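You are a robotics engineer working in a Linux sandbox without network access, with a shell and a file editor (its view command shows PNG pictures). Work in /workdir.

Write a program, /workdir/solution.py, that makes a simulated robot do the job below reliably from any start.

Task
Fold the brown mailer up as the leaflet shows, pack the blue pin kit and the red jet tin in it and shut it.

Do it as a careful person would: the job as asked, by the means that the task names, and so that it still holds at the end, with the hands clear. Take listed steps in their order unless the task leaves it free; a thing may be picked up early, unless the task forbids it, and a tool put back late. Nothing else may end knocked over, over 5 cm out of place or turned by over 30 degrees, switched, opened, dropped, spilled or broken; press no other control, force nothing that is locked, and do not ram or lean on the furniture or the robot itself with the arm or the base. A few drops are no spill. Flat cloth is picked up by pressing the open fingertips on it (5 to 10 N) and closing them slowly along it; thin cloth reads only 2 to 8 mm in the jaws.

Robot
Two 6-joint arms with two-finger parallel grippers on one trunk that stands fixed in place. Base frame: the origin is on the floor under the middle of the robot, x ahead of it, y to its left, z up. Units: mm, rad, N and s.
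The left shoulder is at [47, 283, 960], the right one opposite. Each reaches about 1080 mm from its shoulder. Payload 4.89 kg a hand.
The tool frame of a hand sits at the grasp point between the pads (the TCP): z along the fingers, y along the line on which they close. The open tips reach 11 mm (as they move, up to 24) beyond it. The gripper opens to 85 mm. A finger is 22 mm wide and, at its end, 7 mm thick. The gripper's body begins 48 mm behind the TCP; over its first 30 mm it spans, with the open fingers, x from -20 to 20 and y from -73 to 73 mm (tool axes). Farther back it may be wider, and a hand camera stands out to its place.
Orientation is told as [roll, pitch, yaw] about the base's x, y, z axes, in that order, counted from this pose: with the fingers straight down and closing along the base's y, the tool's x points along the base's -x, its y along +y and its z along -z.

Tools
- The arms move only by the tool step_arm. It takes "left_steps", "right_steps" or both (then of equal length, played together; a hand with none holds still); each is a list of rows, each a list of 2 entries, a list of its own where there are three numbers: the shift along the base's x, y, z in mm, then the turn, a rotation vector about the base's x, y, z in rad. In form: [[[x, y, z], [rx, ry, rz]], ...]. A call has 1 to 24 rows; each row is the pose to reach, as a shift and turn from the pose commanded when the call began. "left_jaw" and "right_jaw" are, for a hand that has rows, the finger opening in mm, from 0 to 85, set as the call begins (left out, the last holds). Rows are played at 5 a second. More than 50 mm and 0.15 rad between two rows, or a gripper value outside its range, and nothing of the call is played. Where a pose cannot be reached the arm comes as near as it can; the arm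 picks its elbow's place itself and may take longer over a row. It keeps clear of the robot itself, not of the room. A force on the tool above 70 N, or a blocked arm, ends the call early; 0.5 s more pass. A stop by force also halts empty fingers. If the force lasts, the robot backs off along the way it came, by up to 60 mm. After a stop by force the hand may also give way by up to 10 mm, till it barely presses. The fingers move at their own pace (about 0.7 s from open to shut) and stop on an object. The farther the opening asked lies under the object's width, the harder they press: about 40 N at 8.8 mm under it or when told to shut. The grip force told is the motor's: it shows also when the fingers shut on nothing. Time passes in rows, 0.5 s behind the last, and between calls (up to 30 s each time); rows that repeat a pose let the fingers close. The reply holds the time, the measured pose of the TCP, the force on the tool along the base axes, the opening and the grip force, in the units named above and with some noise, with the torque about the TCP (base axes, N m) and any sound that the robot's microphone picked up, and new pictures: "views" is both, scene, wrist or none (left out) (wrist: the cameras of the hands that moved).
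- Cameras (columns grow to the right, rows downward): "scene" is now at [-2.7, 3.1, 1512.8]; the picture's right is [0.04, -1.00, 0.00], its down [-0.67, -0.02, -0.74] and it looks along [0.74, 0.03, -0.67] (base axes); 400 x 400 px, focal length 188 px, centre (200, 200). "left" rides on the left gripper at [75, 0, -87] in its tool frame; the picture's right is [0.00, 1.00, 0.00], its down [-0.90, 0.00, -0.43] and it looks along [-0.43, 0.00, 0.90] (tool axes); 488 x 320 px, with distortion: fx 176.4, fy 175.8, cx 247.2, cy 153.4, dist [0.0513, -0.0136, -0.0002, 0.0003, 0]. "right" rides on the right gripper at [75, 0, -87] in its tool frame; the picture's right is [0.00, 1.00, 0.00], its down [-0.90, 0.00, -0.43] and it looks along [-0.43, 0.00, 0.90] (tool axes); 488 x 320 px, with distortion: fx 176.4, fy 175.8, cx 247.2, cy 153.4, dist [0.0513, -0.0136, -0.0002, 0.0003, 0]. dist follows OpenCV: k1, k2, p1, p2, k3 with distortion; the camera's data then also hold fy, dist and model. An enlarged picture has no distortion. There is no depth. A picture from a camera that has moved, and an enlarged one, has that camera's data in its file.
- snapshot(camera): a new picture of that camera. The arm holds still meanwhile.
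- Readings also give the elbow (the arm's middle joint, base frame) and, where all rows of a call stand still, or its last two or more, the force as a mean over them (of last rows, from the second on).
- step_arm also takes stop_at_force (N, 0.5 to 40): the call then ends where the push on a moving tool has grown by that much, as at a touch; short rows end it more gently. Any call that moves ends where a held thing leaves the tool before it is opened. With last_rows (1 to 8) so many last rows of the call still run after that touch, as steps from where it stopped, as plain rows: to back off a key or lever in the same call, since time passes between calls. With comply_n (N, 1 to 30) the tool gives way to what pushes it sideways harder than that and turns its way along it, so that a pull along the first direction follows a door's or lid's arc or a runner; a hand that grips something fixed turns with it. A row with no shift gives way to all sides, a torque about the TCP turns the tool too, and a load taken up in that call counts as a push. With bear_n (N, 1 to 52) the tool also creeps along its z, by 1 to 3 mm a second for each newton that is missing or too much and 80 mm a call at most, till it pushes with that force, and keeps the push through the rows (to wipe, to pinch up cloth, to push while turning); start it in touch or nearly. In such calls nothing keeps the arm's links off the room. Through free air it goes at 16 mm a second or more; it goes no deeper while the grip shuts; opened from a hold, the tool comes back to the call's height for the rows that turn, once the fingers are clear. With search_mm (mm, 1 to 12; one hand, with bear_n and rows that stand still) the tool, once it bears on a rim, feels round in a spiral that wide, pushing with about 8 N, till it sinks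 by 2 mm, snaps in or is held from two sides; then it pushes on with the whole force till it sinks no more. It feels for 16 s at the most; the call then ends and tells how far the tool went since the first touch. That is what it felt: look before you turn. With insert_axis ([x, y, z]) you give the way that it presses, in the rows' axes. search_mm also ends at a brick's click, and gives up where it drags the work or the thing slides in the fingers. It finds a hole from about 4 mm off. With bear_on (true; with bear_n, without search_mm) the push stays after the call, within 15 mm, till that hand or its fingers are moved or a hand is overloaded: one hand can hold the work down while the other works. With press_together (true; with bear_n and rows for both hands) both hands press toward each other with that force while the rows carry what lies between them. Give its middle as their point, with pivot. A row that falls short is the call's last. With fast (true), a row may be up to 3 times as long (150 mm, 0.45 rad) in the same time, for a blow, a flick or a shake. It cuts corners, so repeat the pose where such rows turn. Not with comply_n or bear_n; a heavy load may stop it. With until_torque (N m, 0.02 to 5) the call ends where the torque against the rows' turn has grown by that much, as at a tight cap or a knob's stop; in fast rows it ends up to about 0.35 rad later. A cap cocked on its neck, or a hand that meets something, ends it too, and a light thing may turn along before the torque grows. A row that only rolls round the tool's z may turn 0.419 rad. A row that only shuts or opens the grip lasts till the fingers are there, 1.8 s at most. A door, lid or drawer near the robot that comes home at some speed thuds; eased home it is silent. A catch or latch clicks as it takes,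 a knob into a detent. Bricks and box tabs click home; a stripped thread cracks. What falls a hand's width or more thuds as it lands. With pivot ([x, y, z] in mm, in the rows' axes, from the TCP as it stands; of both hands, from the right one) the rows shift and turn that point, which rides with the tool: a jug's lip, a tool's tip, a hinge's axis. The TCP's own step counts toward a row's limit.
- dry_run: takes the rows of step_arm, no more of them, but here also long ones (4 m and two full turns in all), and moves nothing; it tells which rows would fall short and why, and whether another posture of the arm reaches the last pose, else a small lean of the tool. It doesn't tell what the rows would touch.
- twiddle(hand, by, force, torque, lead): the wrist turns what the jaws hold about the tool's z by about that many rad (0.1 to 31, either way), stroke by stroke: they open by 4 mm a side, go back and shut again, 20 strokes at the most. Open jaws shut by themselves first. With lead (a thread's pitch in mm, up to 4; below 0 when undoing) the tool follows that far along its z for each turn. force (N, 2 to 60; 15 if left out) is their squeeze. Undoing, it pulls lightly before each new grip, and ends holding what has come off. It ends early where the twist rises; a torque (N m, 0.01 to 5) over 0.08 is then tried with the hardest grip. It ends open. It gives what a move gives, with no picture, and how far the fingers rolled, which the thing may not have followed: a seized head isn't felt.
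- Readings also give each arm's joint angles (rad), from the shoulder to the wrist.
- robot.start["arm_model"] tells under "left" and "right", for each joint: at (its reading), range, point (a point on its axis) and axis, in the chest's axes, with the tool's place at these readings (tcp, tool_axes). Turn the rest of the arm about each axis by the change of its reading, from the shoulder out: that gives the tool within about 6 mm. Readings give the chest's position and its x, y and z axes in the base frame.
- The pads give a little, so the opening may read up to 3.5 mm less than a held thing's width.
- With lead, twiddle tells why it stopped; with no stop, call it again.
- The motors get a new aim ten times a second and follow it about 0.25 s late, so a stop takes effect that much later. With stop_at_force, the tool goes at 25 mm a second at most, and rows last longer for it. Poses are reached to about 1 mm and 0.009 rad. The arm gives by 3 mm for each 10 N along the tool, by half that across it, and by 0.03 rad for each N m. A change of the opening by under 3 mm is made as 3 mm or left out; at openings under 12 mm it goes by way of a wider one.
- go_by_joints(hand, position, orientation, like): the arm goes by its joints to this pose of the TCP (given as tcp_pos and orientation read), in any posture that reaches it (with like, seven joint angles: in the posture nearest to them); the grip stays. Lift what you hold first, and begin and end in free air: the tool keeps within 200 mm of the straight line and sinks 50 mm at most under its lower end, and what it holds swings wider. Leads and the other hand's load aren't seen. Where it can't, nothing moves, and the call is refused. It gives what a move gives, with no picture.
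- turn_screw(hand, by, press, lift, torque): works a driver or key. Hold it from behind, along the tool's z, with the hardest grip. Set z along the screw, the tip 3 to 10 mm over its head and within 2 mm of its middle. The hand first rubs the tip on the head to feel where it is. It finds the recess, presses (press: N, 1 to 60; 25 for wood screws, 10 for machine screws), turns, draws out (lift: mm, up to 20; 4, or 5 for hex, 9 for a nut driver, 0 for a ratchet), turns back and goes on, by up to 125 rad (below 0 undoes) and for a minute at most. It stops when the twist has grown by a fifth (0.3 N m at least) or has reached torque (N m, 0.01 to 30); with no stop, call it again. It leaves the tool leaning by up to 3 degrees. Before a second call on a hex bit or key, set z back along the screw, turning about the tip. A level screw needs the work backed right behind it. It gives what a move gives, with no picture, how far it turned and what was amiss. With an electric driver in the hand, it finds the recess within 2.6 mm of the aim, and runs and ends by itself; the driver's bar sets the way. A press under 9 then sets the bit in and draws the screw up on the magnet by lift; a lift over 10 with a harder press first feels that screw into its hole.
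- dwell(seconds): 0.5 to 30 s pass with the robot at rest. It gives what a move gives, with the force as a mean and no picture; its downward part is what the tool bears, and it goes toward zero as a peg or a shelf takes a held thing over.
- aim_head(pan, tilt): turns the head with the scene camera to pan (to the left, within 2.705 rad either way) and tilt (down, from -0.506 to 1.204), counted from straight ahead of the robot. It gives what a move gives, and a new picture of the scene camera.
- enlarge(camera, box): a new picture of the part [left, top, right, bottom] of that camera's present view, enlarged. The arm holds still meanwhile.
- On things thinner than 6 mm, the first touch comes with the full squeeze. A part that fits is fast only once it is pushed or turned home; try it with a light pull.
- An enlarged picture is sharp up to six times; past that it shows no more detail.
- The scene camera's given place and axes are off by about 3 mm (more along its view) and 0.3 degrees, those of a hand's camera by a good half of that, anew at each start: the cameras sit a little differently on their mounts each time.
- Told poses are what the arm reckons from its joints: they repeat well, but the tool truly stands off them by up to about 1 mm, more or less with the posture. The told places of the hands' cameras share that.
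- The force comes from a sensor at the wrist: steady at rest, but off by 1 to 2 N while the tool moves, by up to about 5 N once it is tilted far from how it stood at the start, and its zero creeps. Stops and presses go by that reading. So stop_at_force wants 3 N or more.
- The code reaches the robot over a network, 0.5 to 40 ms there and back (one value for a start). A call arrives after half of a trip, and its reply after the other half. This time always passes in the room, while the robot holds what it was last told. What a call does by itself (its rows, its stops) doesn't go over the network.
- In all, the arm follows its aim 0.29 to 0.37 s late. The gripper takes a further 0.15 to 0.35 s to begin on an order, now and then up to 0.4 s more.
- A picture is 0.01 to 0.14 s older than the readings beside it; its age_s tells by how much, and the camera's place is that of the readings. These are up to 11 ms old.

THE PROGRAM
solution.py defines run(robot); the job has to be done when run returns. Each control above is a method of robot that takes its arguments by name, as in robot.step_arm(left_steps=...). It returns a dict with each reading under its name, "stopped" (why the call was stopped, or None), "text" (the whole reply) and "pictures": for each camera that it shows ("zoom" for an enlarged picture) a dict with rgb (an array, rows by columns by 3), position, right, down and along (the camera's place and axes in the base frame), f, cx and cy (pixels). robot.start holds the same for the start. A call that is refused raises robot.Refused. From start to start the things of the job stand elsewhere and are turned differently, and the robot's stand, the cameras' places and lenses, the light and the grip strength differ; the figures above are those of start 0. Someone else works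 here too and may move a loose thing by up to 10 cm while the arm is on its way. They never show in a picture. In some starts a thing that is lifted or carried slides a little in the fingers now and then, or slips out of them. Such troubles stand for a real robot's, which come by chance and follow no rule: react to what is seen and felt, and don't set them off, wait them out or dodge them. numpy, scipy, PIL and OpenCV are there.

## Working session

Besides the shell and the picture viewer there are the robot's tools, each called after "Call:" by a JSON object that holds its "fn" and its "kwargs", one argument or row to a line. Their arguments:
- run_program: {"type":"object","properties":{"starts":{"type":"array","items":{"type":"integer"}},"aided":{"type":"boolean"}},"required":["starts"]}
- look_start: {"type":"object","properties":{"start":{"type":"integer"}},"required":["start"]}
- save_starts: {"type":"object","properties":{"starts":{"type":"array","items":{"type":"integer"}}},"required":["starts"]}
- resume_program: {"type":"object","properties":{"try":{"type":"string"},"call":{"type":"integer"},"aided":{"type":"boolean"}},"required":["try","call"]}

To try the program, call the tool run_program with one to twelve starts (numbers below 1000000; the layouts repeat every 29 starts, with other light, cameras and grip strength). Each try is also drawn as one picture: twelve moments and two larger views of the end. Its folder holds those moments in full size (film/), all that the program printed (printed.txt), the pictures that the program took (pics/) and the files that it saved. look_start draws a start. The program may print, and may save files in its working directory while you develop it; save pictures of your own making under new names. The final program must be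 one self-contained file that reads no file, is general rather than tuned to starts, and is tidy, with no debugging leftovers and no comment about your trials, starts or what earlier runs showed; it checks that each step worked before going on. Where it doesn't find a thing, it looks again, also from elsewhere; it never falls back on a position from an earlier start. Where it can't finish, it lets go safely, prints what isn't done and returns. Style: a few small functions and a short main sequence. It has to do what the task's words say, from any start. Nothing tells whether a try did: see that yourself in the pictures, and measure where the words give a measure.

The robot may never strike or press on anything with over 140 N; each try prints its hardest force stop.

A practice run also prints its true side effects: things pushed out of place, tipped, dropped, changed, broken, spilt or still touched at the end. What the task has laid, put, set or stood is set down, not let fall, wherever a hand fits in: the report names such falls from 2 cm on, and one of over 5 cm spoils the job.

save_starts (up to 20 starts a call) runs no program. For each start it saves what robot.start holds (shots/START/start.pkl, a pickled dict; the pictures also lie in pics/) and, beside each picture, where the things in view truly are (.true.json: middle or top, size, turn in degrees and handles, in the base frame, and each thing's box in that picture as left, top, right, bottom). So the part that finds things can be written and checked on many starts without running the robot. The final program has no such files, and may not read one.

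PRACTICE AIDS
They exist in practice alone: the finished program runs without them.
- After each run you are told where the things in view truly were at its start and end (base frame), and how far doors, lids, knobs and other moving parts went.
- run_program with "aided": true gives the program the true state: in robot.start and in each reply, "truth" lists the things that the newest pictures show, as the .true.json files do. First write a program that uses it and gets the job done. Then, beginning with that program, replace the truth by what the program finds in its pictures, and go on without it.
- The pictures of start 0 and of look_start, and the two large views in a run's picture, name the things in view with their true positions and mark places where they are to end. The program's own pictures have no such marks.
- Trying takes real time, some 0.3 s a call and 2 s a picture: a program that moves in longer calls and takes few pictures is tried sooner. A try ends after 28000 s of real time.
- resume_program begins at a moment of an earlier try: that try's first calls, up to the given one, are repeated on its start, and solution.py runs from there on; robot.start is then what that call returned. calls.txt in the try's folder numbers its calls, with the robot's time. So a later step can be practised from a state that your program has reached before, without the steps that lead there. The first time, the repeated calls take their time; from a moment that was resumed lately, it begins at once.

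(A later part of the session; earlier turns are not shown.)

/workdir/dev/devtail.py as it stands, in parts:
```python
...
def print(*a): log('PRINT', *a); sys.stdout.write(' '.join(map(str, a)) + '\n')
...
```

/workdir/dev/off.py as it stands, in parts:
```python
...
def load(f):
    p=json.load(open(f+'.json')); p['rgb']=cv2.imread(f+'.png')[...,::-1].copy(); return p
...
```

```bash
cd /workdir/dev && cat devtail.py mk.sh res.py d4.py lg.sh sub.py off.py mont.py; ls /workdir; ls /workdir/runs 2>/dev/null | tail -20
```

```text
# ---- development harness
import sys, re, pickle, time
LOG = open('log.txt', 'w')
def log(*a): LOG.write(' '.join(map(str, a)).replace(', ', ',') + '\n'); LOG.flush()
def r1(v): return [round(float(x), 1) for x in v]
def short(k): return k[:2] if isinstance(k, str) else 'lr'[k[1] > 0] + ''.join(w[0] for w in k[0].split())
TRUE = {'front wall': 'front', 'back wall': 'back', 'lid': 'lid', 'tuck flap': 'flap', **{f'{HAND[s]} {a}': (b, s) for s in HAND for a, b in (('front ear', 'front ear'), ('back ear', 'back ear'), ('lid wing', 'wing'), ('outer wall', 'outer'), ('wall top', 'top'), ('inner wall', 'inner'))}}
class Spy:
    def __init__(s, robot): s.r = robot; s.start = robot.start; s.Refused = robot.Refused; s.n = 0; s.truth = {}; s.job = None; s.pics = []; s.t0 = time.time(); s.where = {}
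    def __getattr__(s, name):
        def call(**k):
            r = getattr(s.r, name)(**k); s.n += 1; f = sys._getframe(1); tags = []
            while f:
                n = f.f_code.co_name
                if n not in ('play', 'move', 'ensure', '<lambda>', '<listcomp>', 'run', 'call', '<module>', 'spy_look', 'real_run') and f.f_globals is globals(): tags.append(f'{n}:{f.f_lineno}')
                f = f.f_back
            for t in r.get('truth') or []:
                nm = t['name'].replace('brown mailer ', ''); s.truth[nm] = t
                if nm in ('brown mailer', 'blue pin kit', 'red jet tin'):
                    if nm in s.where and np.linalg.norm(np.subtract(t['centre'], s.where[nm])) > 8: log('   MOVED', nm, s.where[nm], t['centre'], t['yaw'], t['tilt'])
                    s.where[nm] = t['centre']
            if name in ('step_arm', 'dwell'):
                M = rot(Z, s.job.model['yaw']) if s.job else np.eye(3); o = origin(s.job.model) if s.job else 0; out = []
                for sd in (-1, 1):
                    h = HAND[sd]; R = Rotation.from_euler('xyz', r[h + '_orientation']).as_matrix() @ DOWN; w = r[h + '_width']
                    tip = M.T @ (r[h + '_tcp_pos'] + R[:, 2] * (np.sqrt(57.5 ** 2 - (w / 2 - 5.6) ** 2) - 33) - o); F = M.T @ r[h + '_wrist_force']
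                    out.append((f'{h[0]}{r1(tip)}w{w:.0f}' if h + '_steps' in k else '') + (f'{h[0].upper()}{[int(round(x)) for x in F]}' if np.linalg.norm(F) > 4.5 else ''))
                extra = [l for l in r['text'].split('\n') if not l.startswith(('left_', 'right_', 'chest', 'head', 't:', 'pictures', 'stops so far'))]
                extra = [re.sub(r'(left|right) joints allow[^]]*\]|the force on the tool changed.*|; the commanded pose.*', '', l) for l in extra]
                log(s.n, '%.0f' % r['t'], '<'.join(tags[:2]), *out, *extra)
            else: s.pics.append(s.n)
            return r
        return call
def true_model(T):
    m = {TRUE[k]: t['now'] for k, t in T.items() if k in TRUE and 'now' in t}
    t = T.get('brown mailer')
    return t and {**m, 'x': t['centre'][0], 'y': t['centre'][1], 'yaw': t['yaw'], 'tilt': t['tilt']}
real_look, real_run, real_init, real_find = look, run, Job.__init__, find_item
def look(job, folds=()):
    spy = job.robot; before = dict(job.model); t0 = time.process_time()
    try: real_look(job, folds)
    finally:
        m, T = job.model, true_model(spy.truth)
        pickle.dump(dict(before=before, after=dict(m), folds=list(folds), truth=dict(spy.truth), pics=spy.pics[-3:]), open(f'look{spy.n:03d}.pkl', 'wb'))
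        log(spy.n, 'LOOK', r1([m['x'] - m['edge'], m['y'], wrap(m['yaw'] + 90)]), 'm%s cpu%.0f' % (m.get('matched'), time.process_time() - t0), 'err' if T else '', r1([m['x'] - T['x'], m['y'] - T['y'], wrap(m['yaw'] - T['yaw'])]) if T else '',
            *[f"{short(k)}={m[k]:.0f}" + (f"/{T[k]:.0f}" if T and k in T else '') for k in PANELS if k in m])
def find_item(view, model, item):
    p = real_find(view, model, item); t = SPY.truth.get({'pin kit': 'blue pin kit', 'jet tin': 'red jet tin'}[item.name])
    if p or view.camera != 'scene': log('   find', item.name, view.camera, p and r1([p[k] for k in PLACE]), p and t and r1([p['x'] - t['centre'][0], p['y'] - t['centre'][1], wrap(p['yaw'] - t['yaw'], 180) * (item is KIT)]))
    return p
def init(job, robot): real_init(job, robot); robot.job = job
Job.__init__ = init
def print(*a): log('PRINT', *a); sys.stdout.write(' '.join(map(str, a)) + '\n')
def run(robot):
    global SPY
    SPY = Spy(robot)
    try: (globals().get('dev_run') or real_run)(SPY)
    finally: log('END', 'real %.0f s' % (time.time() - SPY.t0), SPY.job.model.get('edge'))
#!/bin/bash
# mk.sh [extra dev files]: development build;  mk.sh final: clean build
cd /workdir/dev
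if [ "$1" = final ]; then cat p[0-9].py > ../solution.py; else cat p[0-9].py devtail.py "$@" > ../solution.py; fi
# res.py run looknumber > header for a resumed driver
import sys, pickle
m=pickle.load(open(f'/workdir/runs/{sys.argv[1]}/look{int(sys.argv[2]):03d}.pkl','rb'))['after']
print('MODEL =',{k:round(float(v),3) for k,v in m.items()})
print('''def resumed(robot):
    job = Job(robot); job.model = dict(MODEL)
    job.head = View('scene', robot.snapshot(camera='scene')['pictures']['scene'], job.model)
    return job
def stepwise(job, test, views=None):
    real_play = job.play
    def play(rows, jaws, **o):
        if o or not test(rows): return real_play(rows, jaws, **o)
        for i in range(len(next(iter(rows.values())))):
            st = real_play({s: p[i:i + 1] for s, p in rows.items()}, jaws)
            T = true_model(job.robot.truth); log('    T', T['x'], T['y'], T['yaw'], T['tilt'], *[f'{short(k)}={T[k]:.0f}' for k in PANELS if k in T and abs(T[k]) > 2])
            if st: return st
    job.play = play''')
MODEL = {'x': 684.512, 'y': -1.3, 'yaw': -88.918, ('scene', 0): 0.206, ('scene', 1): -0.408, ('scene', 2): 3.862, ('scene', 3): -0.057, ('scene', 4): -0.108, ('scene', 5): 0.121, ('left', 0): -0.212, ('left', 1): 0.075, ('left', 2): 1.07, ('left', 3): -0.066, ('left', 4): -0.002, ('left', 5): 0.022, ('right', 0): 0.552, ('right', 1): -0.597, ('right', 2): 1.582, ('right', 3): 0.011, ('right', 4): 0.048, ('right', 5): -0.003, 'edge': 602.5, 'matched': 341.0}
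def resumed(robot):
    job = Job(robot); job.model = dict(MODEL)
    job.head = View('scene', robot.snapshot(camera='scene')['pictures']['scene'], job.model)
    return job
def stepwise(job, test, views=None):
    real_play = job.play
    def play(rows, jaws, **o):
        if o or not test(rows): return real_play(rows, jaws, **o)
        for i in range(len(next(iter(rows.values())))):
            st = real_play({s: p[i:i + 1] for s, p in rows.items()}, jaws)
            T = true_model(job.robot.truth); log('    T', T['x'], T['y'], T['yaw'], T['tilt'], *[f'{short(k)}={T[k]:.0f}' for k in PANELS if k in T and abs(T[k]) > 2])
            if st: return st
    job.play = play
def dev_run(robot):
    job = resumed(robot)
    pin(job, -1, -5, 22, tool(-35, 10))
    def push(angle):
        R = tool(ramp(angle, [0, 60, 130], [10, 25, 35]), ramp(angle, [0, 60, 130], [-50, -40, -5]))
        return job.behind((30, -56.5, 1.5), -V, Z, 62, angle, ramp(angle, [0, 60], [57, 46]), R)
    p, R = push(-8)
    toward = rot(Z, job.model['yaw']) @ -V
    job.move({1: [(p + 45 * toward + z * Z, R) for z in (150, 20)] + [(p + 30 * toward, R), (p, R)]}, step=35)
    job.move({1: [push(a) for a in (*range(0, 41, 5), *range(50, 101, 10))]})
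    stepwise(job, lambda rows: True)
    for a in range(105, 161, 4):
        job.move({1: [push(a)]})
        if a % 8 == 1 and a > 120: job.head_view(origin(job.model) + 40 * Z, 150); job.hand_view(-1)
        if np.linalg.norm(job.read(-1, 'wrist_force')) > 40: break
    job.head_view(origin(job.model) + 40 * Z, 150); job.hand_view(-1); job.hand_view(1)
#!/bin/bash
# lg.sh run from to
awk -v a=$2 -v b=$3 '($1+0>=a && $1+0<=b){p=1} ($1+0>b){p=0} p' /workdir/runs/$1/log.txt | sed -E 's/<attempt:[0-9]+//; s/:[0-9]+</</; s/the force on the tool passed its limit/LIMIT/; s/\(the readings.*//; s/ +/ /g' | cut -c1-${4:-160}
def sub(f,*pairs):
    s=open(f).read()
    for a,b in pairs:
        assert s.count(a)==1,(f,a,s.count(a))
        s=s.replace(a,b)
    open(f,'w').write(s)
import json, glob, pickle, sys, os
exec(''.join(open(f'/workdir/dev/p{i}.py').read() for i in (0,1,2,3,4,9)))
np.set_printoptions(precision=2,suppress=True,linewidth=200)
def load(f):
    p=json.load(open(f+'.json')); p['rgb']=cv2.imread(f+'.png')[...,::-1].copy(); return p
def paint(v,model=None,k=1):
    im=np.dstack([v.card*200,v.table*120,v.card*0+ (~v.card&~v.table)*60]).astype('u1')
    return im
def draw(im,v,model,k,col=(0,255,255)):
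    for p in corners(model):
        px=v.project(model,p[len(p)//2:]); cv2.polylines(im,[np.round(((px+.5)*k-.5)*8).astype('i4')],True,col,1,cv2.LINE_AA,3)
    return im
def sheet(ims,cols,f='/workdir/pics/a.png'):
    H=max(i.shape[0] for i in ims); W=max(i.shape[1] for i in ims); out=np.zeros((H*((len(ims)+cols-1)//cols),W*cols,3),'u1')
    for n,i in enumerate(ims): out[n//cols*H:n//cols*H+i.shape[0],n%cols*W:n%cols*W+i.shape[1]]=i
    cv2.imwrite(f,out[...,::-1])
def looks(run): return sorted(glob.glob(f'/workdir/runs/{run}/look*.pkl'))
def views_of(f):
    """the three pictures of a look"""
    d=pickle.load(open(f,'rb')); run=os.path.dirname(f)
    allp=sorted(p[:-4] for p in glob.glob(run+'/pics/*.png'))
    idx=int(os.path.basename(f)[4:7]); k=[os.path.basename(x) for x in looks(os.path.basename(run))].index(os.path.basename(f))
    trip=[allp[i:i+3] for i in range(len(allp)-2) if [p.split('_')[-1] for p in allp[i:i+3]]==['zoom','right','left'] and int(os.path.basename(allp[i+2])[:3])-int(os.path.basename(allp[i])[:3])==2]
    ps=[load(p) for p in trip[k]]
    return d,ps,[View(c,p,d['before']) for c,p in zip(('scene','right','left'),ps)]
import sys, glob, cv2, numpy as np, os
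runs=sorted(glob.glob('/workdir/runs/*'))
a=sys.argv[1:]
run=runs[-1]
if a and not a[0].isdigit() and a[0][0]=='r': run=glob.glob('/workdir/runs/'+a[0][1:]+'*')[0]; a=a[1:]
fs=[f for f in sorted(glob.glob(run+'/pics/*.png')) if (int(os.path.basename(f).split('_')[0]) in map(int,a) if a else not os.path.basename(f).startswith('000'))]
n=len(fs); cols=min(n,4 if n>6 else 3); H=400 if n>6 else 480
ims=[]
for f in fs:
    im=cv2.imread(f); k=H/max(im.shape[:2]) 
    im=cv2.resize(im,None,fx=k,fy=k,interpolation=cv2.INTER_CUBIC)
    im=(255*(im/255.)**0.75).astype('u1')
    t=np.zeros((H if any(cv2.imread(q).shape[0]==400 for q in fs) else int(H*.66),H,3),'u1'); t[:im.shape[0],:im.shape[1]]=im[:H,:H]
    cv2.putText(t,os.path.basename(f)[:-4],(4,16),0,.5,(0,255,255),1); ims.append(t)
while len(ims)%cols: ims.append(ims[0]*0)
cv2.imwrite('/workdir/pics/a.png',np.vstack([np.hstack(ims[i:i+cols]) for i in range(0,len(ims),cols)]))
print(run,n)
__pycache__
dev
pics
runs
shots
solution.py
start0
029_start13
029_start14
029_start19
029_start27
029_start9
030_start0
031_start0
032_start2
033_start13
033_start19
033_start2
034_start38
034_start42
034_start43
034_start45
034_start47
034_start51
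034_start56
034_start58
035_start42
```

```bash
cd /workdir/dev && cat mock2.py
```

```text
"""kinematic stand-in for the robot, for the final program: reach, clearances, low zones"""
import sys, os, pickle, numpy as np
from model import *
DOWN = np.diag([-1., 1, -1])
LAY = pickle.load(open('/workdir/dev/layouts.pkl', 'rb'))
ns = {}; exec(''.join(open(f'/workdir/dev/p{i}.py').read() for i in (0, 1, 2, 3, 4, 9)), ns)
def card(model):
    out = {}
    for name, P in zip(ns['PANELS'], ns['corners'](model)):
        P = (P[:len(P) // 2] + P[len(P) // 2:]) / 2; c = P.mean(0); i, j = np.triu_indices(len(P), 1); t = np.linspace(0, 1, 30)[:, None, None]
        E = (P[i] * t + P[j] * (1 - t)).reshape(-1, 3); out[name] = np.vstack([E, (E + c) / 2])
    return out
class Mock:
    class Refused(Exception): pass
    def __init__(s, start, lim):
        s.start = pickle.load(open(f'/workdir/shots/{start}/start.pkl', 'rb')); s.lim = lim; s.L = dict(LAY[start]); s.edge = s.L['edge']
        s.p = {h: (np.array(s.start[h + '_tcp_pos']), DOWN.copy()) for h in ('left', 'right')}
        s.q = {h: ik(h, *s.p[h], np.array(s.start[h + '_joint angles'])[IDX])[0] for h in s.p}; s.w = {h: 85 for h in s.p}; s.n = 0; s.t = 0; s.low = []; s.id = start; s.wr = {}
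    def reply(s, stopped=None, fz=0):
        r = dict(stopped=stopped, text='', t=0)
        for h, (p, R) in s.p.items():
            r[h + '_tcp_pos'] = p.tolist(); r[h + '_orientation'] = Rot.from_matrix(R @ DOWN).as_euler('xyz').tolist()
            r[h + '_width'] = s.wr.get(h, s.w[h]); r[h + '_wrist_force'] = [0, 0, 20]
        return r
    def dwell(s, seconds): s.t += seconds; return s.reply()
    def step_arm(s, **k):
        f = sys._getframe(1); tags = []
        while f:
            if f.f_globals is ns and f.f_code.co_name not in ('play', 'move'): tags.append(f'{f.f_code.co_name}:{f.f_lineno}')
            f = f.f_back
        tag = '<'.join(tags[:2])
        s.n += 1; p0 = dict(s.p); hs = [h for h in s.p if h + '_steps' in k]; n = len(k[hs[0] + '_steps']); stopped = None; s.t += n / 5 + .8
        for h in hs:
            s.w[h] = k.get(h + '_jaw', s.w[h]); s.wr.pop(h, 0)
            if 'set_jaw' in tag: s.wr[h] = 3 if s.w[h] == 0 else s.w[h] + 7
            elif s.w[h] in (43, 45): s.wr[h] = s.w[h] + 7
        worst = {}
        def rec(key, v, info=''):
            if key not in worst or v < worst[key][0]: worst[key] = (v, info)
        Pn = card(s.job.model) if s.lim.get('card') else {}
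        for i in range(n):
            for h in hs:
                d, rv = k[h + '_steps'][i]; prev = s.p[h]; s.p[h] = (p0[h][0] + d, Rot.from_rotvec(rv).as_matrix() @ p0[h][1])
                assert np.linalg.norm(s.p[h][0] - prev[0]) <= 50 and Rot.from_matrix(s.p[h][1] @ prev[1].T).magnitude() <= .15, tag
                if 'stop_at_force' in k and 'descend' not in tag:
                    z = cloud(*s.p[h], s.w[h])['pad'][:, 2].min()
                    if z < 740: s.p[h] = (s.p[h][0] + (0, 0, 740 - z), s.p[h][1]); stopped = 'force'
            if (i % 2 == 1 and 'stop_at_force' not in k) or i == n - 1 or stopped:
                for h in hs:
                    q = s.q[h]; s.q[h], e = ik(h, *s.p[h], q); rec('reach', -e, f'{h} row{i} {np.round(s.q[h], 1)}')
                    rec('sing', 100 * abs(np.sin(s.q[h][4])), h); rec('elbow', 100 * s.q[h][2], h)
                C = {h: cloud(*s.p[h], s.w[h]) for h in s.p}; A = {h: caps(h, s.q[h]) for h in s.p}
                if np.linalg.norm(s.p['left'][0] - s.p['right'][0]) < 380:
                    g = gap(C['left'], C['right']); rec('hands', g[0], f'{g[1:]} row{i}')
                    rec('arms', min(armgap(A['left'], C['right']), armgap(A['right'], C['left']), armarm(A['left'], A['right'])))
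                for h in hs:
                    for part, P in C[h].items():
                        if part != 'pad': rec('table', np.maximum(P[:, 2] - 740, s.edge - P[:, 0]).min(), f'{h} {part}')
                        rec('leaflet', (s.edge + 430 - P[:, 0] + np.maximum(0, P[:, 2] - 1040) * 3).min(), f'{h} {part}')
                        if 'front' in s.job.model and not any(t in tag for t in ('pick', 'pack', 'set_down')): s.low.append((P[P[:, 2] < 766][::7] - (s.edge, 0, 740)))
                    rec('table', min(max(p[2] - 740, s.edge - p[0]) - r for p, r in seg(A[h])), h + ' arm')
                    for part, Q in C[h].items():
                        if Pn:
                            T = cKDTree(Q)
                            for nm, P in Pn.items(): rec('card', T.query(P, distance_upper_bound=20)[0].min() - 1.5, f'{h} {part} {nm} row{i}')
            if stopped: break
        msg = [f'{k2}={v[0]:.0f} {v[1]}' for k2, v in worst.items() if v[0] < s.lim.get(k2, -1e9) and not (k2 == 'card' and not any(t in tag for t in s.lim['tags']))]
        if msg: print(s.id, s.n, tag, '|', '; '.join(msg))
        return s.reply(stopped)
def go(start, lim, part):
    m = Mock(start, lim); L = m.L; job = ns['Job'](m); m.job = job; items = {ns['KIT']: dict(x=L['kit'][0], y=L['kit'][1], yaw=L['kit'][2]), ns['TIN']: dict(x=L['tin'][0], y=L['tin'][1], yaw=0)}; packed = {}
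    def survey(job): job.model.update(zip(ns['PLACE'], L['pose']), edge=L['edge'])
    real_set, real_room = ns.setdefault('_set', ns['set_down']), ns.setdefault('_room', ns['make_room'])
    def set_down(job, s, item, target):
        real_set(job, s, item, target); p, R = target; p = p + R[:, 2] * 20
        items[item] = {**items[item], 'x': p[0], 'y': p[1]}
        if 'front' in job.model: packed[item] = -p[1]
    def make_room(job, s): real_room(job, s); packed[ns['KIT']] = 49 * s
    ns.update(survey=survey, look=lambda job, folds=(): ns['stand_back'](job), table_edge=lambda *a: L['edge'], locate=lambda job, item: items[item], find_item=lambda v, m_, item: items[item], set_down=set_down, make_room=make_room, packed_at=lambda job, item: packed.get(item))
    ns['Job'].hand_view = lambda *a: None; job.views = [0, 0, 0]
    ns['square_up'](job); t = m.t
    if part == 'all': ns['fold_tray'](job)
    else: job.model.update({'front': 90, 'back': 90, 'lid': 0, **{(k, s): 90 for s in (1, -1) for k in ('front ear', 'back ear', 'outer', 'top', 'inner')}})
    ns['pack_items'](job)
    if part == 'all': ns['shut_lid'](job)
    print(start, 'calls', m.n, 'time %.0f %.0f' % (t, m.t), [(round(p['x'] - L['edge']), round(p['y'])) for p in items.values()] if 0 else '')
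    return m
if __name__ == '__main__':
    lim = dict(reach=-1, sing=25, elbow=30, hands=12, arms=12, table=5, leaflet=15)
    if sys.argv[1] == 'all':
        lim.update(card=6, tags=sys.argv[3].split(',') if len(sys.argv) > 3 else ['stand_back', 'take_', 'pin:', 'pack', 'make_room'])
        m = go(int(sys.argv[2]), lim, 'all'); P = np.vstack(m.low)
        for y in range(100, 460, 40):
            k = (abs(P[:, 1]) > y) & (abs(P[:, 1]) <= y + 40)
            if k.any(): print('low |y|', y, y + 40, 'x-edge %.0f..%.0f' % (P[k, 0].min(), P[k, 0].max()), 'z %.0f' % P[k, 2].min())
    else:
        for st in sys.argv[1:]: go(int(st), lim, 'start')
```

```bash
cd /workdir/dev && grep -n -i "reach" ../runs/034_*/log.txt | cut -c1-420 | head -20; ./lg.sh 034_start45 100 185 200
```

```text
../runs/034_start42/log.txt:67:75 146 fold_back:617<attempt:840  r[147.7,176.1,146.0]w0 right hand out of reach,approached as far as the arm can: row 10 (row 10: joint 3 at its end (1 is at the shoulder); short by 25.0 mm and 0.122 rad) 
../runs/034_start42/log.txt:87:97 212 fold_back:617<attempt:840  r[152.1,162.7,193.3]w0 right hand out of reach,approached as far as the arm can: row 12 (row 12: joint 3 at its end (1 is at the shoulder); short by 28.0 mm and 0.14 rad) 
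../runs/034_start58/log.txt:26:34 63 fold_back:617<attempt:840  r[133.4,219.7,137.4]w0 right hand out of reach,approached as far as the arm can: row 12 (row 12: joint 3 at its end (1 is at the shoulder); short by 9.0 mm and 0.052 rad) 
../runs/034_start58/log.txt:70:78 191 fold_back:617<attempt:840  r[145.0,189.4,167.3]w0 right hand out of reach,approached as far as the arm can: row 11 (row 11: joint 3 at its end (1 is at the shoulder); short by 13.0 mm and 0.07 rad) 
100 198 fold_ears:648 L[-2,-4,22] r[175.3,-19.9,100.1]w0 
101 201 fold_ears:645 L[-5,-1,22] r[108.5,113.3,23.6]w0R[6,3,3] 
102 206 fold_ears:646 L[-4,0,21] r[69.3,33.0,22.8]w0 
103 211 wait<fold_ears:647 L[-4,0,21] 
104 214 fold_ears:648 L[-4,0,21] r[175.3,19.8,100.4]w0 
105 216 fold_ears:649 l[-14.7,0.4,103.5]w0 
106 219 stand_back<look:426 l[-215.0,18.5,200.1]w0 r[215.5,23.0,199.9]w0 
109 LOOK [84.0,1.5,2.3] m409 cpu1 err [-1.5,-0.5,0.3] fr=79/76 ba=78/78 li=-30/-31 rfe=86/89 rbe=80/79 lfe=-10/-10 lbe=-13/-13
110 224 fold_ears:642 l[-174.8,0.2,129.8]w0 r[130.5,-30.4,130.6]w0 
111 226 pin<fold_ears:643 r[15.2,-0.4,48.4]w0 
112 230 feel<descend:370 r[15.1,-0.2,10.7]w0 
113 232 pin<fold_ears:643 r[15.2,0.1,2.8]w0R[2,-4,20] 
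114 236 fold_ears:645 l[-106.1,-112.0,21.5]w0 R[2,-4,21] 
115 240 fold_ears:646 l[-69.3,-33.1,21.6]w0 R[1,-4,20] 
116 246 wait<fold_ears:647 R[2,-3,20]
117 249 fold_ears:648 l[-175.0,-20.0,99.6]w0 R[1,-3,20] 
118 252 fold_ears:645 l[-108.4,113.3,23.5]w0L[-6,2,0] R[4,1,20] 
119 256 fold_ears:646 l[-69.4,33.3,22.0]w0 R[4,1,20] 
120 262 wait<fold_ears:647 R[4,1,20]
121 265 fold_ears:648 l[-175.4,20.5,99.7]w0 R[4,1,20] 
122 267 fold_ears:649 r[15.1,-0.8,103.1]w0 
123 270 stand_back<look:426 l[-215.0,29.2,199.4]w0 r[215.6,10.9,200.8]w0 
126 LOOK [85.8,0.4,-0.4] m428 cpu1 err [-1.7,0.4,0.6] fr=78/77 ba=78/79 li=-31/-32 rfe=86/89 rbe=80/79 lfe=88/90 lbe=81/80
127 274 take_wall<raise_side:676 l[-35.2,-73.2,81.4]w40 
128 280 feel<descend:370 l[-35.0,-62.8,32.2]w40 
129 282 set_jaw<take_wall:586 l[-34.7,-62.9,31.0]w3 
130 284 raise_side:677 l[-34.7,-56.0,31.9]w3 
131 288 nudge_lid<raise_side:679 r[67.9,173.0,143.4]w0R[5,3,3] 
132 293 nudge_lid<raise_side:679 r[66.4,27.6,186.5]w0 
133 296 nudge_lid<raise_side:679 r[190.2,40.0,189.1]w0 
134 298 raise_side:680 r[255.2,0.3,29.5]w0 
 MOVED brown mailer [636.0,0.0,743.0] [637.0,2.0,759.0] -90.0 10
135 300 raise_side:681 l[-41.1,-56.4,42.5]w3 
136 302 raise_side:682 r[211.0,0.4,8.0]w0 
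 MOVED brown mailer [637.0,2.0,759.0] [637.0,0.0,743.0] -90.0 1
137 304 raise_side:683 l[-34.7,-56.4,32.9]w3 r[209.6,-0.0,19.1]w0 
138 307 raise_side:684 r[115.5,-0.8,112.4]w0 
139 310 raise_side:685 r[51.2,-0.1,64.4]w0 
140 313 raise_side:686 r[190.2,-0.0,139.9]w0 
141 315 set_jaw<let_go:379 l[-34.5,-56.5,32.1]w20 
142 317 let_go<raise_side:687 l[-34.4,-56.7,111.9]w20 
143 320 stand_back<look:426 l[-214.7,17.7,200.4]w0 r[214.9,21.1,200.0]w0 
146 LOOK [84.4,-0.2,-0.0] m397 cpu2 err [-2.1,-0.2,-0.0] fr=85/85 ba=82/82 li=2/2 rfe=86/89 rbe=80/79 ro=47/47 rt=40/31 ri=5/14 lfe=89/90 lbe=82/80
147 324 take_wall<roll_side:697 l[-35.4,-63.8,83.1]w40 
148 330 feel<descend:370 l[-35.5,-58.9,33.1]w40 
149 332 set_jaw<take_wall:586 l[-34.9,-58.8,31.5]w3 
150 333 roll_side:698 l[-34.7,-56.5,31.7]w3 
151 337 nudge_lid<roll_side:699 r[66.4,151.4,162.5]w0 
152 340 nudge_lid<roll_side:699 r[66.4,62.4,190.2]w0 
153 344 nudge_lid<roll_side:699 r[190.3,40.3,189.3]w0 
154 346 roll_side:700 r[174.9,-0.2,49.7]w0 
155 347 roll_side:701 r[153.3,-0.2,56.1]w62 
156 351 roll_side:702 r[85.4,0.3,65.3]w62 
157 352 roll_side:703 r[81.5,0.4,44.2]w62 
158 354 roll_side:705 r[81.9,0.9,41.2]w55 
159 355 roll_side:705 r[81.5,0.3,36.0]w47R[-1,1,4] 
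160 356 roll_side:705 r[83.3,0.2,28.4]w40 
161 358 roll_side:705 r[84.6,0.0,20.0]w35 
162 359 roll_side:705 r[86.7,0.0,11.8]w29 
163 361 roll_side:708 r[88.5,-0.0,12.8]w21 
164 363 roll_side:708 r[92.6,-0.0,11.8]w14 stopped in row 4 (right hand): the held thing left the tool
165 364 roll_side:708 r[92.6,-0.0,11.8]w14 
166 366 roll_side:708 r[94.7,0.3,11.6]w9 
167 367 roll_side:708 r[95.0,0.8,12.4]w10R[2,0,4] 
168 369 roll_side:708 r[95.2,0.1,11.7]w9 
169 371 set_jaw<let_go:379 r[95.0,0.1,12.1]w20 
170 372 let_go<roll_side:709 r[95.6,-0.3,89.9]w20 
171 374 roll_side:710 r[90.7,-0.4,90.0]w0 
172 374 roll_side:711 r[90.4,0.2,73.7]w0 
173 377 roll_side:712 r[88.5,-0.1,68.1]w0R[-2,-4,20] 
174 378 roll_side:713 r[90.6,-0.1,100.1]w0 
175 380 set_jaw<let_go:379 l[-34.4,-56.5,32.2]w24 
176 382 let_go<roll_side:714 l[-35.5,-58.3,111.0]w24 
177 385 stand_back<look:426 l[-214.9,20.0,199.7]w0 r[215.2,19.8,200.5]w0 
180 LOOK [83.2,0.0,0.1] m389 cpu1 err [-2.3,0.0,0.1] fr=86/85 ba=81/82 li=2/1 rfe=80/89 rbe=75/80 ro=49/51 rt=45/38 ri=59/67 lfe=91/90 lbe=82/80
181 389 take_wall<roll_side:697 l[-35.6,-62.0,82.6]w40 
182 394 feel<descend:370 l[-35.4,-58.7,33.2]w40 
183 396 set_jaw<take_wall:586 l[-34.9,-58.6,31.7]w3 
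184 397 roll_side:698 l[-35.6,-56.7,31.4]w3 
185 402 nudge_lid<roll_side:699 r[66.2,151.7,161.9]w0 
```

```bash
cd /workdir/dev && for r in 033_start2 034_start43 034_start47 034_start45; do echo == $r; grep -E "roll_side:(70[89]|71[23]|6[0-9][0-9])|LOOK" ../runs/$r/log.txt | grep -E "LOOK.* ro=|roll_side:(708|712)|click" | sed -E 's/<attempt:[0-9]+//' | cut -c1-200; done; grep -c . ../runs/033_start2/log.txt; grep -n click ../runs/033_start2/log.txt
```

```text
== 033_start2
109 LOOK [87.4,-3.4,0.4] m384 cpu1 err [-1.1,1.6,0.4] fr=86/85 ba=69/69 li=1/0 rfe=86/90 rbe=87/87 ro=47/46 rt=41/29 ri=6/19 lfe=89/89 lbe=81/80
133 314 roll_side:708  r[90.1,0.4,90.8]w0 
137 321 let_go:376<roll_side:712 l[-35.2,-57.1,30.9]w24  
138 322 let_go:376<roll_side:712 l[-35.2,-58.6,110.8]w24  
142 LOOK [86.5,-1.6,0.3] m364 cpu1 err [-1.0,3.4,0.3] fr=91/89 ba=88/88 li=2/2 rfe=84/90 rbe=82/90 ro=89/90 rt=81/80 ri=97/99 lfe=89/89 lbe=83/80
159 LOOK [85.6,-1.5,0.6] m348 cpu2 err [0.1,3.5,-0.4] fr=91/90 ba=89/88 li=1/2 rfe=85/90 rbe=82/90 ro=89/90 rt=79/80 ri=97/99 lfe=85/89 lbe=83/84 lo=48/47 lt=40/42 li=2/1
183 414 roll_side:708 l[-90.4,-0.3,89.2]w0  
187 420 let_go:376<roll_side:712  r[34.9,-56.7,32.3]w24 
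188 421 let_go:376<roll_side:712  r[35.1,-58.5,111.8]w24 
192 LOOK [84.3,-1.7,1.0] m348 cpu1 err [-0.2,3.3,0.0] fr=90/89 ba=89/88 li=1/1 rfe=82/90 rbe=82/90 ro=89/90 rt=77/80 ri=97/99 lfe=84/90 lbe=83/90 lo=90/90 lt=82/86 li=97/93
209 LOOK [84.3,-1.6,1.1] m363 cpu0 err [-0.2,3.4,0.1] fr=89/89 ba=89/89 li=1/1 rfe=82/90 rbe=82/90 ro=89/90 rt=76/80 ri=97/99 lfe=84/90 lbe=83/90 lo=90/90 lt=81/86 li=97/93
217 LOOK [84.4,-1.6,1.1] m372 cpu1 err [-0.1,3.4,0.1] fr=89/89 ba=89/89 li=1/1 rfe=82/90 rbe=82/90 ro=89/90 rt=75/80 ri=97/99 lfe=84/90 lbe=83/90 lo=90/90 lt=81/86 li=97/93
235 LOOK [84.4,-1.7,1.0] m386 cpu1 err [-0.1,3.3,0.0] fr=90/89 ba=89/89 li=1/1 rfe=82/90 rbe=82/90 ro=89/90 rt=74/80 ri=98/99 lfe=81/90 lbe=83/90 lo=90/90 lt=80/86 li=97/93
249 LOOK [83.1,-2.3,1.0] m383 cpu1 err [-0.4,2.7,-0.0] fr=89/89 ba=90/90 li=-1/-1 rfe=82/90 rbe=82/90 rw=93/92 ro=90/90 rt=72/80 ri=98/99 lfe=80/90 lbe=83/90 lo=89/90 lt=79/86 li=96/93
263 LOOK [80.8,-3.4,1.5] m396 cpu1 err [-0.7,2.6,0.5] fr=89/89 ba=90/90 li=-1/-1 rfe=81/90 rbe=82/90 rw=93/92 ro=90/90 rt=71/80 ri=98/99 lfe=80/90 lbe=83/90 lw=90/90 lo=90/90 lt=77/86 li=96/93
279 LOOK [82.2,-3.6,1.8] m416 cpu1 err [-1.3,3.4,-0.2] fr=91/90 ba=89/90 li=3/2 fl=47/47 rfe=82/90 rbe=82/90 rw=93/92 ro=90/90 rt=70/80 ri=98/99 lfe=80/90 lbe=83/90 lw=90/90 lo=90/90 lt=76/86 li=96/93
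299 LOOK [84.2,-3.5,2.0] m394 cpu1 err [0.7,3.5,-0.0] fr=89/89 ba=91/90 li=98/91 fl=86/88 rfe=82/90 rbe=82/90 rw=93/92 ro=90/90 rt=68/80 ri=98/99 lfe=80/90 lbe=83/90 lw=85/90 lo=90/90 lt=75/86 li=96/9
== 034_start43
156 LOOK [93.0,2.1,3.7] m404 cpu2 err [0.0,2.1,-0.3] fr=84/85 ba=69/68 li=-0/-0 rfe=86/88 rbe=81/80 ro=47/47 rt=40/28 ri=6/18 lfe=87/87 lbe=81/80
174 376 roll_side:708  r[89.2,0.5,13.0]w21 
175 378 roll_side:708  r[93.1,0.5,12.7]w14 
176 379 roll_side:708  r[95.7,0.5,12.0]w9 
177 380 roll_side:708 L[-5,-2,1] r[95.8,0.7,11.7]w11R[6,1,2] 
178 382 roll_side:708  r[95.6,0.3,12.0]w10R[4,1,2] 
183 390 roll_side:712  r[88.6,0.5,64.5]w0R[-3,-2,11]  heard: click,click
190 LOOK [92.2,2.6,3.6] m404 cpu1 err [0.2,2.6,-0.4] fr=89/89 ba=87/88 li=4/2 rfe=81/90 rbe=81/90 ro=89/90 rt=81/80 ri=97/99 lfe=86/87 lbe=83/80
207 LOOK [92.4,3.2,3.7] m393 cpu1 err [-0.6,3.2,-0.3] fr=90/90 ba=87/88 li=4/2 rfe=80/90 rbe=81/90 ro=89/90 rt=79/80 ri=97/99 lfe=80/87 lbe=87/84 lo=47/47 lt=41/42 li=3/1
224 472 roll_side:708 l[-88.2,0.5,12.6]w23   stopped in row 5 (left hand): the held thing left the tool
225 473 roll_side:708 l[-87.8,0.5,12.6]w20  
226 475 roll_side:708 l[-91.3,-0.0,13.2]w15L[3,-2,3] R[-4,1,1] 
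227 477 roll_side:708 l[-93.8,-0.2,12.6]w9L[4,-1,4]  
228 478 roll_side:708 l[-93.9,0.1,12.4]w11L[1,0,5]   heard: click,click
229 480 roll_side:708 l[-94.3,-0.2,12.3]w9  
234 488 roll_side:712 l[-89.0,-0.5,65.7]w0L[1,-3,15]  
241 LOOK [92.2,3.2,3.6] m370 cpu1 err [0.2,2.2,-0.4] fr=89/89 ba=88/88 li=4/2 rfe=80/90 rbe=82/90 ro=90/90 rt=78/80 ri=98/99 lfe=80/90 lbe=84/90 lo=113/90 lt=82/85 li=97/95
258 LOOK [92.2,3.1,3.6] m374 cpu1 err [0.2,2.1,-0.4] fr=89/89 ba=88/89 li=4/2 rfe=80/90 rbe=82/90 ro=90/90 rt=77/80 ri=98/99 lfe=81/90 lbe=83/90 lo=117/90 lt=82/85 li=97/95
266 LOOK [91.0,18.6,2.5] m364 cpu1 err [0.0,2.6,-0.5] fr=88/89 ba=88/89 li=3/2 rfe=77/90 rbe=82/90 ro=89/90 rt=76/80 ri=98/99 lfe=79/90 lbe=83/90 lo=117/90 lt=82/85 li=97/95
274 LOOK [90.8,28.0,2.0] m352 cpu1 err [-0.2,2.0,-0.0] fr=87/89 ba=89/89 li=3/2 rfe=77/90 rbe=82/90 ro=89/90 rt=75/80 ri=98/99 lfe=80/90 lbe=83/90 lo=118/90 lt=82/85 li=97/95
282 LOOK [90.9,28.8,2.0] m363 cpu1 err [-0.1,2.8,-0.0] fr=88/89 ba=89/89 li=3/2 rfe=77/90 rbe=82/90 ro=89/90 rt=74/80 ri=98/99 lfe=80/90 lbe=83/90 lo=119/90 lt=82/85 li=97/95
290 LOOK [90.7,28.5,2.0] m357 cpu0 err [-0.3,2.5,-0.0] fr=87/89 ba=88/89 li=3/2 rfe=77/90 rbe=82/90 ro=89/90 rt=73/80 ri=98/99 lfe=80/90 lbe=83/90 lo=121/90 lt=82/85 li=97/95
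298 LOOK [90.7,28.6,1.9] m359 cpu1 err [-0.3,2.6,-0.1] fr=87/89 ba=89/89 li=3/2 rfe=77/90 rbe=82/90 ro=89/90 rt=73/80 ri=98/99 lfe=80/90 lbe=83/90 lo=122/90 lt=82/85 li=97/95
306 LOOK [90.8,28.7,1.9] m358 cpu1 err [-0.2,2.7,-0.1] fr=87/89 ba=89/89 li=3/2 rfe=77/90 rbe=82/90 ro=89/90 rt=72/80 ri=98/99 lfe=80/90 lbe=83/90 lo=123/90 lt=82/85 li=97/95
314 LOOK [90.7,28.7,1.9] m360 cpu1 err [-0.3,2.7,-0.1] fr=88/89 ba=89/89 li=3/2 rfe=78/90 rbe=82/90 ro=89/90 rt=71/80 ri=98/99 lfe=80/90 lbe=83/90 lo=124/90 lt=82/85 li=97/95
322 LOOK [90.8,29.0,2.0] m356 cpu1 err [-0.2,3.0,-0.0] fr=87/89 ba=89/89 li=3/2 rfe=78/90 rbe=82/90 ro=89/90 rt=71/80 ri=98/99 lfe=80/90 lbe=83/90 lo=126/90 lt=82/85 li=97/95
330 LOOK [90.7,28.8,1.9] m357 cpu1 err [-0.3,2.8,-0.1] fr=87/89 ba=89/89 li=3/2 rfe=78/90 rbe=82/90 ro=90/90 rt=70/80 ri=98/99 lfe=79/90 lbe=83/90 lo=123/90 lt=82/85 li=97/95
== 034_start47
127 LOOK [95.7,-2.7,0.9] m387 cpu1 err [0.2,-0.7,-0.1] fr=86/84 ba=82/82 li=3/2 rfe=79/87 rbe=81/81 ro=47/47 rt=40/36 ri=5/9 lfe=87/89 lbe=81/79
144 336 roll_side:708  r[88.7,-0.2,12.9]w21 
145 338 roll_side:708  r[92.3,0.1,12.4]w15 
146 340 roll_side:708  r[95.1,-0.2,12.3]w9 
147 342 roll_side:708  r[94.9,0.4,12.4]w11 
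148 344 roll_side:708  r[94.9,0.3,12.2]w9 
153 352 roll_side:712  r[88.8,-0.0,67.7]w0R[-1,-4,18] 
160 LOOK [95.7,-2.4,0.8] m391 cpu1 err [0.2,-0.4,-0.2] fr=86/84 ba=81/82 li=2/1 rfe=79/87 rbe=76/81 ro=49/51 rt=51/42 ri=57/64 lfe=88/89 lbe=82/79
177 402 roll_side:708  r[88.4,0.4,12.7]w21 
178 404 roll_side:708  r[92.8,0.1,11.6]w14  stopped in row 4 (right hand): the held thing left the tool
179 404 roll_side:708  r[92.9,0.2,11.5]w14 
180 406 roll_side:708  r[95.0,0.3,11.3]w9 
181 408 roll_side:708  r[94.8,0.5,11.9]w11 
182 409 roll_side:708  r[94.9,0.4,11.3]w9 
187 418 roll_side:712  r[88.2,-0.1,67.5]w0R[-2,-3,18] 
194 LOOK [95.9,-3.1,0.8] m396 cpu1 err [-0.6,-1.1,-0.2] fr=86/84 ba=82/82 li=2/1 rfe=78/87 rbe=75/81 ro=49/51 rt=42/40 ri=66/67 lfe=88/89 lbe=82/79
212 467 roll_side:708  r[88.3,-0.5,12.7]w21 
213 469 roll_side:708  r[92.0,-0.2,11.8]w18  stopped in row 4 (right hand): the held thing left the tool
214 470 roll_side:708  r[92.5,-0.2,11.6]w14 
215 471 roll_side:708  r[94.4,0.1,11.0]w9 
216 473 roll_side:708  r[94.6,0.4,11.8]w11 
217 474 roll_side:708  r[95.1,0.2,11.0]w9 
222 483 roll_side:712  r[89.3,0.2,65.3]w0R[0,-3,13]  heard: click,click
229 LOOK [95.7,-2.8,0.7] m423 cpu1 err [0.2,0.2,-0.3] fr=89/89 ba=87/88 li=3/2 rfe=76/90 rbe=82/90 ro=89/90 rt=81/80 ri=97/99 lfe=89/89 lbe=82/79
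246 LOOK [96.5,-2.2,0.7] m404 cpu1 err [0.0,0.8,-0.3] fr=90/90 ba=88/88 li=2/1 rfe=76/90 rbe=82/90 ro=89/90 rt=79/80 ri=97/99 lfe=82/90 lbe=80/84 lo=47/47 lt=41/41 li=2/1
263 568 roll_side:708 l[-88.2,-0.2,12.8]w23  
264 570 roll_side:708 l[-91.0,-0.4,13.7]w20L[5,-1,2] R[-4,2,-1] 
265 573 roll_side:708 l[-94.6,0.5,14.2]w9L[0,-2,4]  
266 575 roll_side:708 l[-94.7,0.7,13.9]w11L[-1,-3,7]  
267 576 roll_side:708 l[-94.3,0.6,13.4]w9L[2,-2,4]  
272 585 roll_side:712 l[-89.0,0.3,65.3]w0L[1,-4,12]   heard: click,click
279 LOOK [96.9,-3.3,0.5] m391 cpu1 err [0.4,-0.3,-0.5] fr=89/89 ba=89/89 li=3/2 rfe=77/90 rbe=82/90 ro=89/90 rt=77/80 ri=98/99 lfe=79/90 lbe=83/90 lo=122/90 lt=82/86 li=97/94
296 LOOK [96.8,-3.6,0.6] m392 cpu1 err [0.3,-0.6,-0.4] fr=89/89 ba=89/89 li=3/2 rfe=77/90 rbe=82/90 ro=89/90 rt=76/80 ri=98/99 lfe=80/90 lbe=83/90 lo=124/90 lt=82/86 li=97/94
304 LOOK [97.3,5.4,-0.2] m395 cpu1 err [-0.2,-0.6,-0.2] fr=90/89 ba=89/89 li=2/2 rfe=78/90 rbe=82/90 ro=89/90 rt=75/80 ri=98/99 lfe=79/90 lbe=83/90 lo=124/90 lt=82/86 li=97/94
312 LOOK [97.5,5.5,-0.2] m387 cpu1 err [0.0,-0.5,-0.2] fr=89/89 ba=89/89 li=2/2 rfe=78/90 rbe=82/90 ro=89/90 rt=74/80 ri=98/99 lfe=78/90 lbe=83/90 lo=124/90 lt=82/86 li=97/94
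320 LOOK [97.4,5.6,-0.2] m390 cpu0 err [-0.1,-0.4,-0.2] fr=89/89 ba=89/89 li=3/2 rfe=78/90 rbe=82/90 ro=89/90 rt=74/80 ri=98/99 lfe=78/90 lbe=83/90 lo=124/90 lt=82/86 li=97/94
328 LOOK [97.5,5.7,-0.2] m387 cpu1 err [0.0,-0.3,-0.2] fr=90/89 ba=89/89 li=3/2 rfe=78/90 rbe=82/90 ro=89/90 rt=73/80 ri=98/99 lfe=78/90 lbe=83/90 lo=124/90 lt=82/86 li=97/94
336 LOOK [97.4,5.6,-0.2] m389 cpu1 err [-0.1,-0.4,-0.2] fr=90/89 ba=89/89 li=3/2 rfe=78/90 rbe=82/90 ro=89/90 rt=72/80 ri=98/99 lfe=78/90 lbe=83/90 lo=123/90 lt=82/86 li=97/94
344 LOOK [97.6,5.5,-0.2] m387 cpu1 err [0.1,-0.5,-0.2] fr=90/89 ba=89/89 li=3/2 rfe=78/90 rbe=82/90 ro=89/90 rt=72/80 ri=98/99 lfe=78/90 lbe=83/90 lo=123/90 lt=82/86 li=97/94
352 LOOK [97.4,5.4,-0.2] m387 cpu1 err [-0.1,-0.6,-0.2] fr=89/89 ba=89/89 li=3/2 rfe=78/90 rbe=82/90 ro=89/90 rt=71/80 ri=98/99 lfe=78/90 lbe=83/90 lo=122/90 lt=82/86 li=97/94
360 LOOK [97.4,5.5,-0.2] m389 cpu1 err [-0.1,-0.5,-0.2] fr=90/89 ba=89/89 li=3/2 rfe=78/90 rbe=82/90 ro=89/90 rt=70/80 ri=98/99 lfe=78/90 lbe=83/90 lo=122/90 lt=82/86 li=97/94
368 LOOK [97.4,5.3,-0.2] m393 cpu1 err [-0.1,-0.7,-0.2] fr=89/89 ba=89/89 li=3/2 rfe=78/90 rbe=82/90 ro=89/90 rt=70/80 ri=98/99 lfe=78/90 lbe=83/90 lo=121/90 lt=82/86 li=97/94
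== 034_start45
146 LOOK [84.4,-0.2,-0.0] m397 cpu2 err [-2.1,-0.2,-0.0] fr=85/85 ba=82/82 li=2/2 rfe=86/89 rbe=80/79 ro=47/47 rt=40/31 ri=5/14 lfe=89/90 lbe=82/80
163 361 roll_side:708  r[88.5,-0.0,12.8]w21 
164 363 roll_side:708  r[92.6,-0.0,11.8]w14  stopped in row 4 (right hand): the held thing left the tool
165 364 roll_side:708  r[92.6,-0.0,11.8]w14 
166 366 roll_side:708  r[94.7,0.3,11.6]w9 
167 367 roll_side:708  r[95.0,0.8,12.4]w10R[2,0,4] 
168 369 roll_side:708  r[95.2,0.1,11.7]w9 
173 377 roll_side:712  r[88.5,-0.1,68.1]w0R[-2,-4,20] 
180 LOOK [83.2,0.0,0.1] m389 cpu1 err [-2.3,0.0,0.1] fr=86/85 ba=81/82 li=2/1 rfe=80/89 rbe=75/80 ro=49/51 rt=45/38 ri=59/67 lfe=91/90 lbe=82/80
199 428 roll_side:708  r[89.1,0.1,12.3]w19 
200 430 roll_side:708  r[93.0,0.0,11.5]w13 
201 431 roll_side:708  r[94.8,0.3,11.7]w9 
202 433 roll_side:708  r[94.7,0.6,12.7]w10R[3,0,6] 
203 434 roll_side:708  r[95.2,0.0,11.8]w9 
208 443 roll_side:712  r[88.5,-0.2,68.4]w0R[-2,-4,23] 
215 LOOK [81.7,-0.3,0.1] m380 cpu1 err [-1.8,0.7,0.1] fr=86/85 ba=80/80 li=-1/-0 rfe=78/89 rbe=74/79 ro=48/51 rt=53/37 ri=50/67 lfe=92/90 lbe=82/80
233 493 roll_side:708  r[88.4,0.1,12.3]w20 
234 494 roll_side:708  r[92.4,-0.2,11.6]w14 
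235 496 roll_side:708  r[94.7,-0.1,11.6]w9 
236 497 roll_side:708  r[94.6,0.5,12.8]w10R[0,-1,4] 
237 499 roll_side:708  r[94.6,-0.1,11.6]w9 
242 507 roll_side:712  r[88.8,0.8,68.2]w0R[-2,-5,22] 
249 LOOK [79.7,0.9,0.2] m394 cpu1 err [-1.8,-0.1,0.2] fr=86/85 ba=81/82 li=1/0 rfe=78/89 rbe=74/80 ro=48/52 rt=45/34 ri=58/69 lfe=93/90 lbe=83/80
279
124:135 318 roll_side:710<attempt:838  r[87.8,0.7,64.5]w0R[-2,-1,11]  heard: click,click
172:185 417 roll_side:710<attempt:838 l[-89.9,-0.5,65.3]w0L[1,-3,15]   heard: click,click
```

```bash
cd /workdir && python3 - <<'E'
import pickle
d=pickle.load(open('runs/034_start45/look146.pkl','rb'))
for k,t in d['truth'].items(): print(k,{a:b for a,b in t.items() if a not in('name','box','boxes')})
E
```

```text
brown mailer {'centre': [637.0, 0.0, 741.0], 'size': [196.0, 113.0, 3.0], 'yaw': -90.0, 'tilt': 0, 'foot_top_z': [740.0, 743.0]}
blue pin kit {'centre': [723.0, 377.0, 749.0], 'size': [85.0, 50.0, 18.0], 'yaw': 138.0, 'tilt': 0, 'foot_top_z': [740.0, 758.0]}
inside {'top': [641.0, 0.0, 743.0], 'size': [152.0, 86.0], 'yaw': -90.0}
red jet tin {'centre': [823.0, -300.0, 749.0], 'size': [52.0, 52.0, 18.0], 'yaw': 146.0, 'tilt': 0, 'foot_top_z': [740.0, 758.0]}
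left inner wall {'centre': [637.0, 199.0, 743.0], 'handles': [[637.0, 223.0, 743.0]], 'moves': 'turns', 'axis': [1.0, 0.0, 0.0], 'pivot': [637.0, 168.0, 742.0], 'now': 0.0, 'shut_open': [90.0, 0.0]}
left wall top {'centre': [637.0, 165.0, 742.0], 'moves': 'turns', 'axis': [1.0, 0.0, 0.0], 'pivot': [637.0, 162.0, 742.0], 'now': 0.0, 'shut_open': [90.0, 0.0]}
left outer wall {'centre': [637.0, 130.0, 742.0], 'moves': 'turns', 'axis': [1.0, 0.0, 0.0], 'pivot': [637.0, 99.0, 741.0], 'now': 0.7, 'shut_open': [90.0, 0.0]}
left front ear {'centre': [603.0, 95.0, 774.0], 'handles': [[622.0, 95.0, 772.0]], 'moves': 'turns', 'axis': [0.09, 0.0, -1.0], 'pivot': [578.0, 95.0, 774.0], 'now': 89.8, 'shut_open': [90.0, 0.0]}
right inner wall {'centre': [636.0, -141.0, 825.0], 'handles': [[636.0, -140.0, 848.0]], 'moves': 'turns', 'axis': [-1.0, 0.0, 0.0], 'pivot': [636.0, -143.0, 794.0], 'now': 14.2, 'shut_open': [90.0, 0.0]}
left back ear {'centre': [673.0, 99.0, 775.0], 'handles': [[654.0, 103.0, 774.0]], 'moves': 'turns', 'axis': [0.14, 0.0, 0.99], 'pivot': [698.0, 95.0, 773.0], 'now': 79.7, 'shut_open': [90.0, 0.0]}
right wall top {'centre': [636.0, -142.0, 791.0], 'moves': 'turns', 'axis': [-1.0, 0.0, 0.0], 'pivot': [636.0, -141.0, 787.0], 'now': 31.2, 'shut_open': [90.0, 0.0]}
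right back ear {'centre': [673.0, -99.0, 775.0], 'handles': [[653.0, -103.0, 774.0]], 'moves': 'turns', 'axis': [-0.14, 0.0, -0.99], 'pivot': [698.0, -95.0, 773.0], 'now': 79.2, 'shut_open': [90.0, 0.0]}
right outer wall {'centre': [636.0, -120.0, 765.0], 'moves': 'turns', 'axis': [-1.0, 0.0, 0.0], 'pivot': [636.0, -98.0, 741.0], 'now': 46.8, 'shut_open': [90.0, 0.0]}
right lid wing {'centre': [708.0, -110.0, 859.0], 'handles': [[710.0, -133.0, 870.0]], 'moves': 'turns', 'axis': [-0.1, 0.0, -0.99], 'pivot': [707.0, -87.0, 857.0], 'now': -1.0, 'shut_open': [90.0, 0.0]}
front wall {'centre': [577.0, 0.0, 773.0], 'moves': 'turns', 'axis': [0.0, 1.0, 0.0], 'pivot': [580.0, 0.0, 741.0], 'now': 84.6, 'shut_open': [90.0, 0.0]}
left lid wing {'centre': [709.0, 110.0, 859.0], 'handles': [[710.0, 133.0, 870.0]], 'moves': 'turns', 'axis': [0.1, 0.0, 0.99], 'pivot': [708.0, 87.0, 857.0], 'now': -0.9, 'shut_open': [90.0, 0.0]}
right front ear {'centre': [602.0, -95.0, 774.0], 'handles': [[622.0, -95.0, 772.0]], 'moves': 'turns', 'axis': [-0.09, 0.0, 1.0], 'pivot': [577.0, -94.0, 774.0], 'now': 89.0, 'shut_open': [90.0, 0.0]}
back wall {'centre': [698.0, 0.0, 773.0], 'moves': 'turns', 'axis': [0.0, -1.0, 0.0], 'pivot': [693.0, 0.0, 741.0], 'now': 81.8, 'shut_open': [90.0, 0.0]}
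lid {'centre': [708.0, 0.0, 859.0], 'moves': 'turns', 'axis': [0.0, -1.0, 0.0], 'pivot': [702.0, 0.0, 804.0], 'now': 2.2, 'shut_open': [90.0, 0.0]}
tuck flap {'centre': [716.0, 0.0, 941.0], 'handles': [[719.0, 0.0, 961.0]], 'moves': 'turns', 'axis': [0.0, -1.0, 0.0], 'pivot': [714.0, 0.0, 913.0], 'now': 0.1, 'shut_open': [90.0, 0.0]}
```

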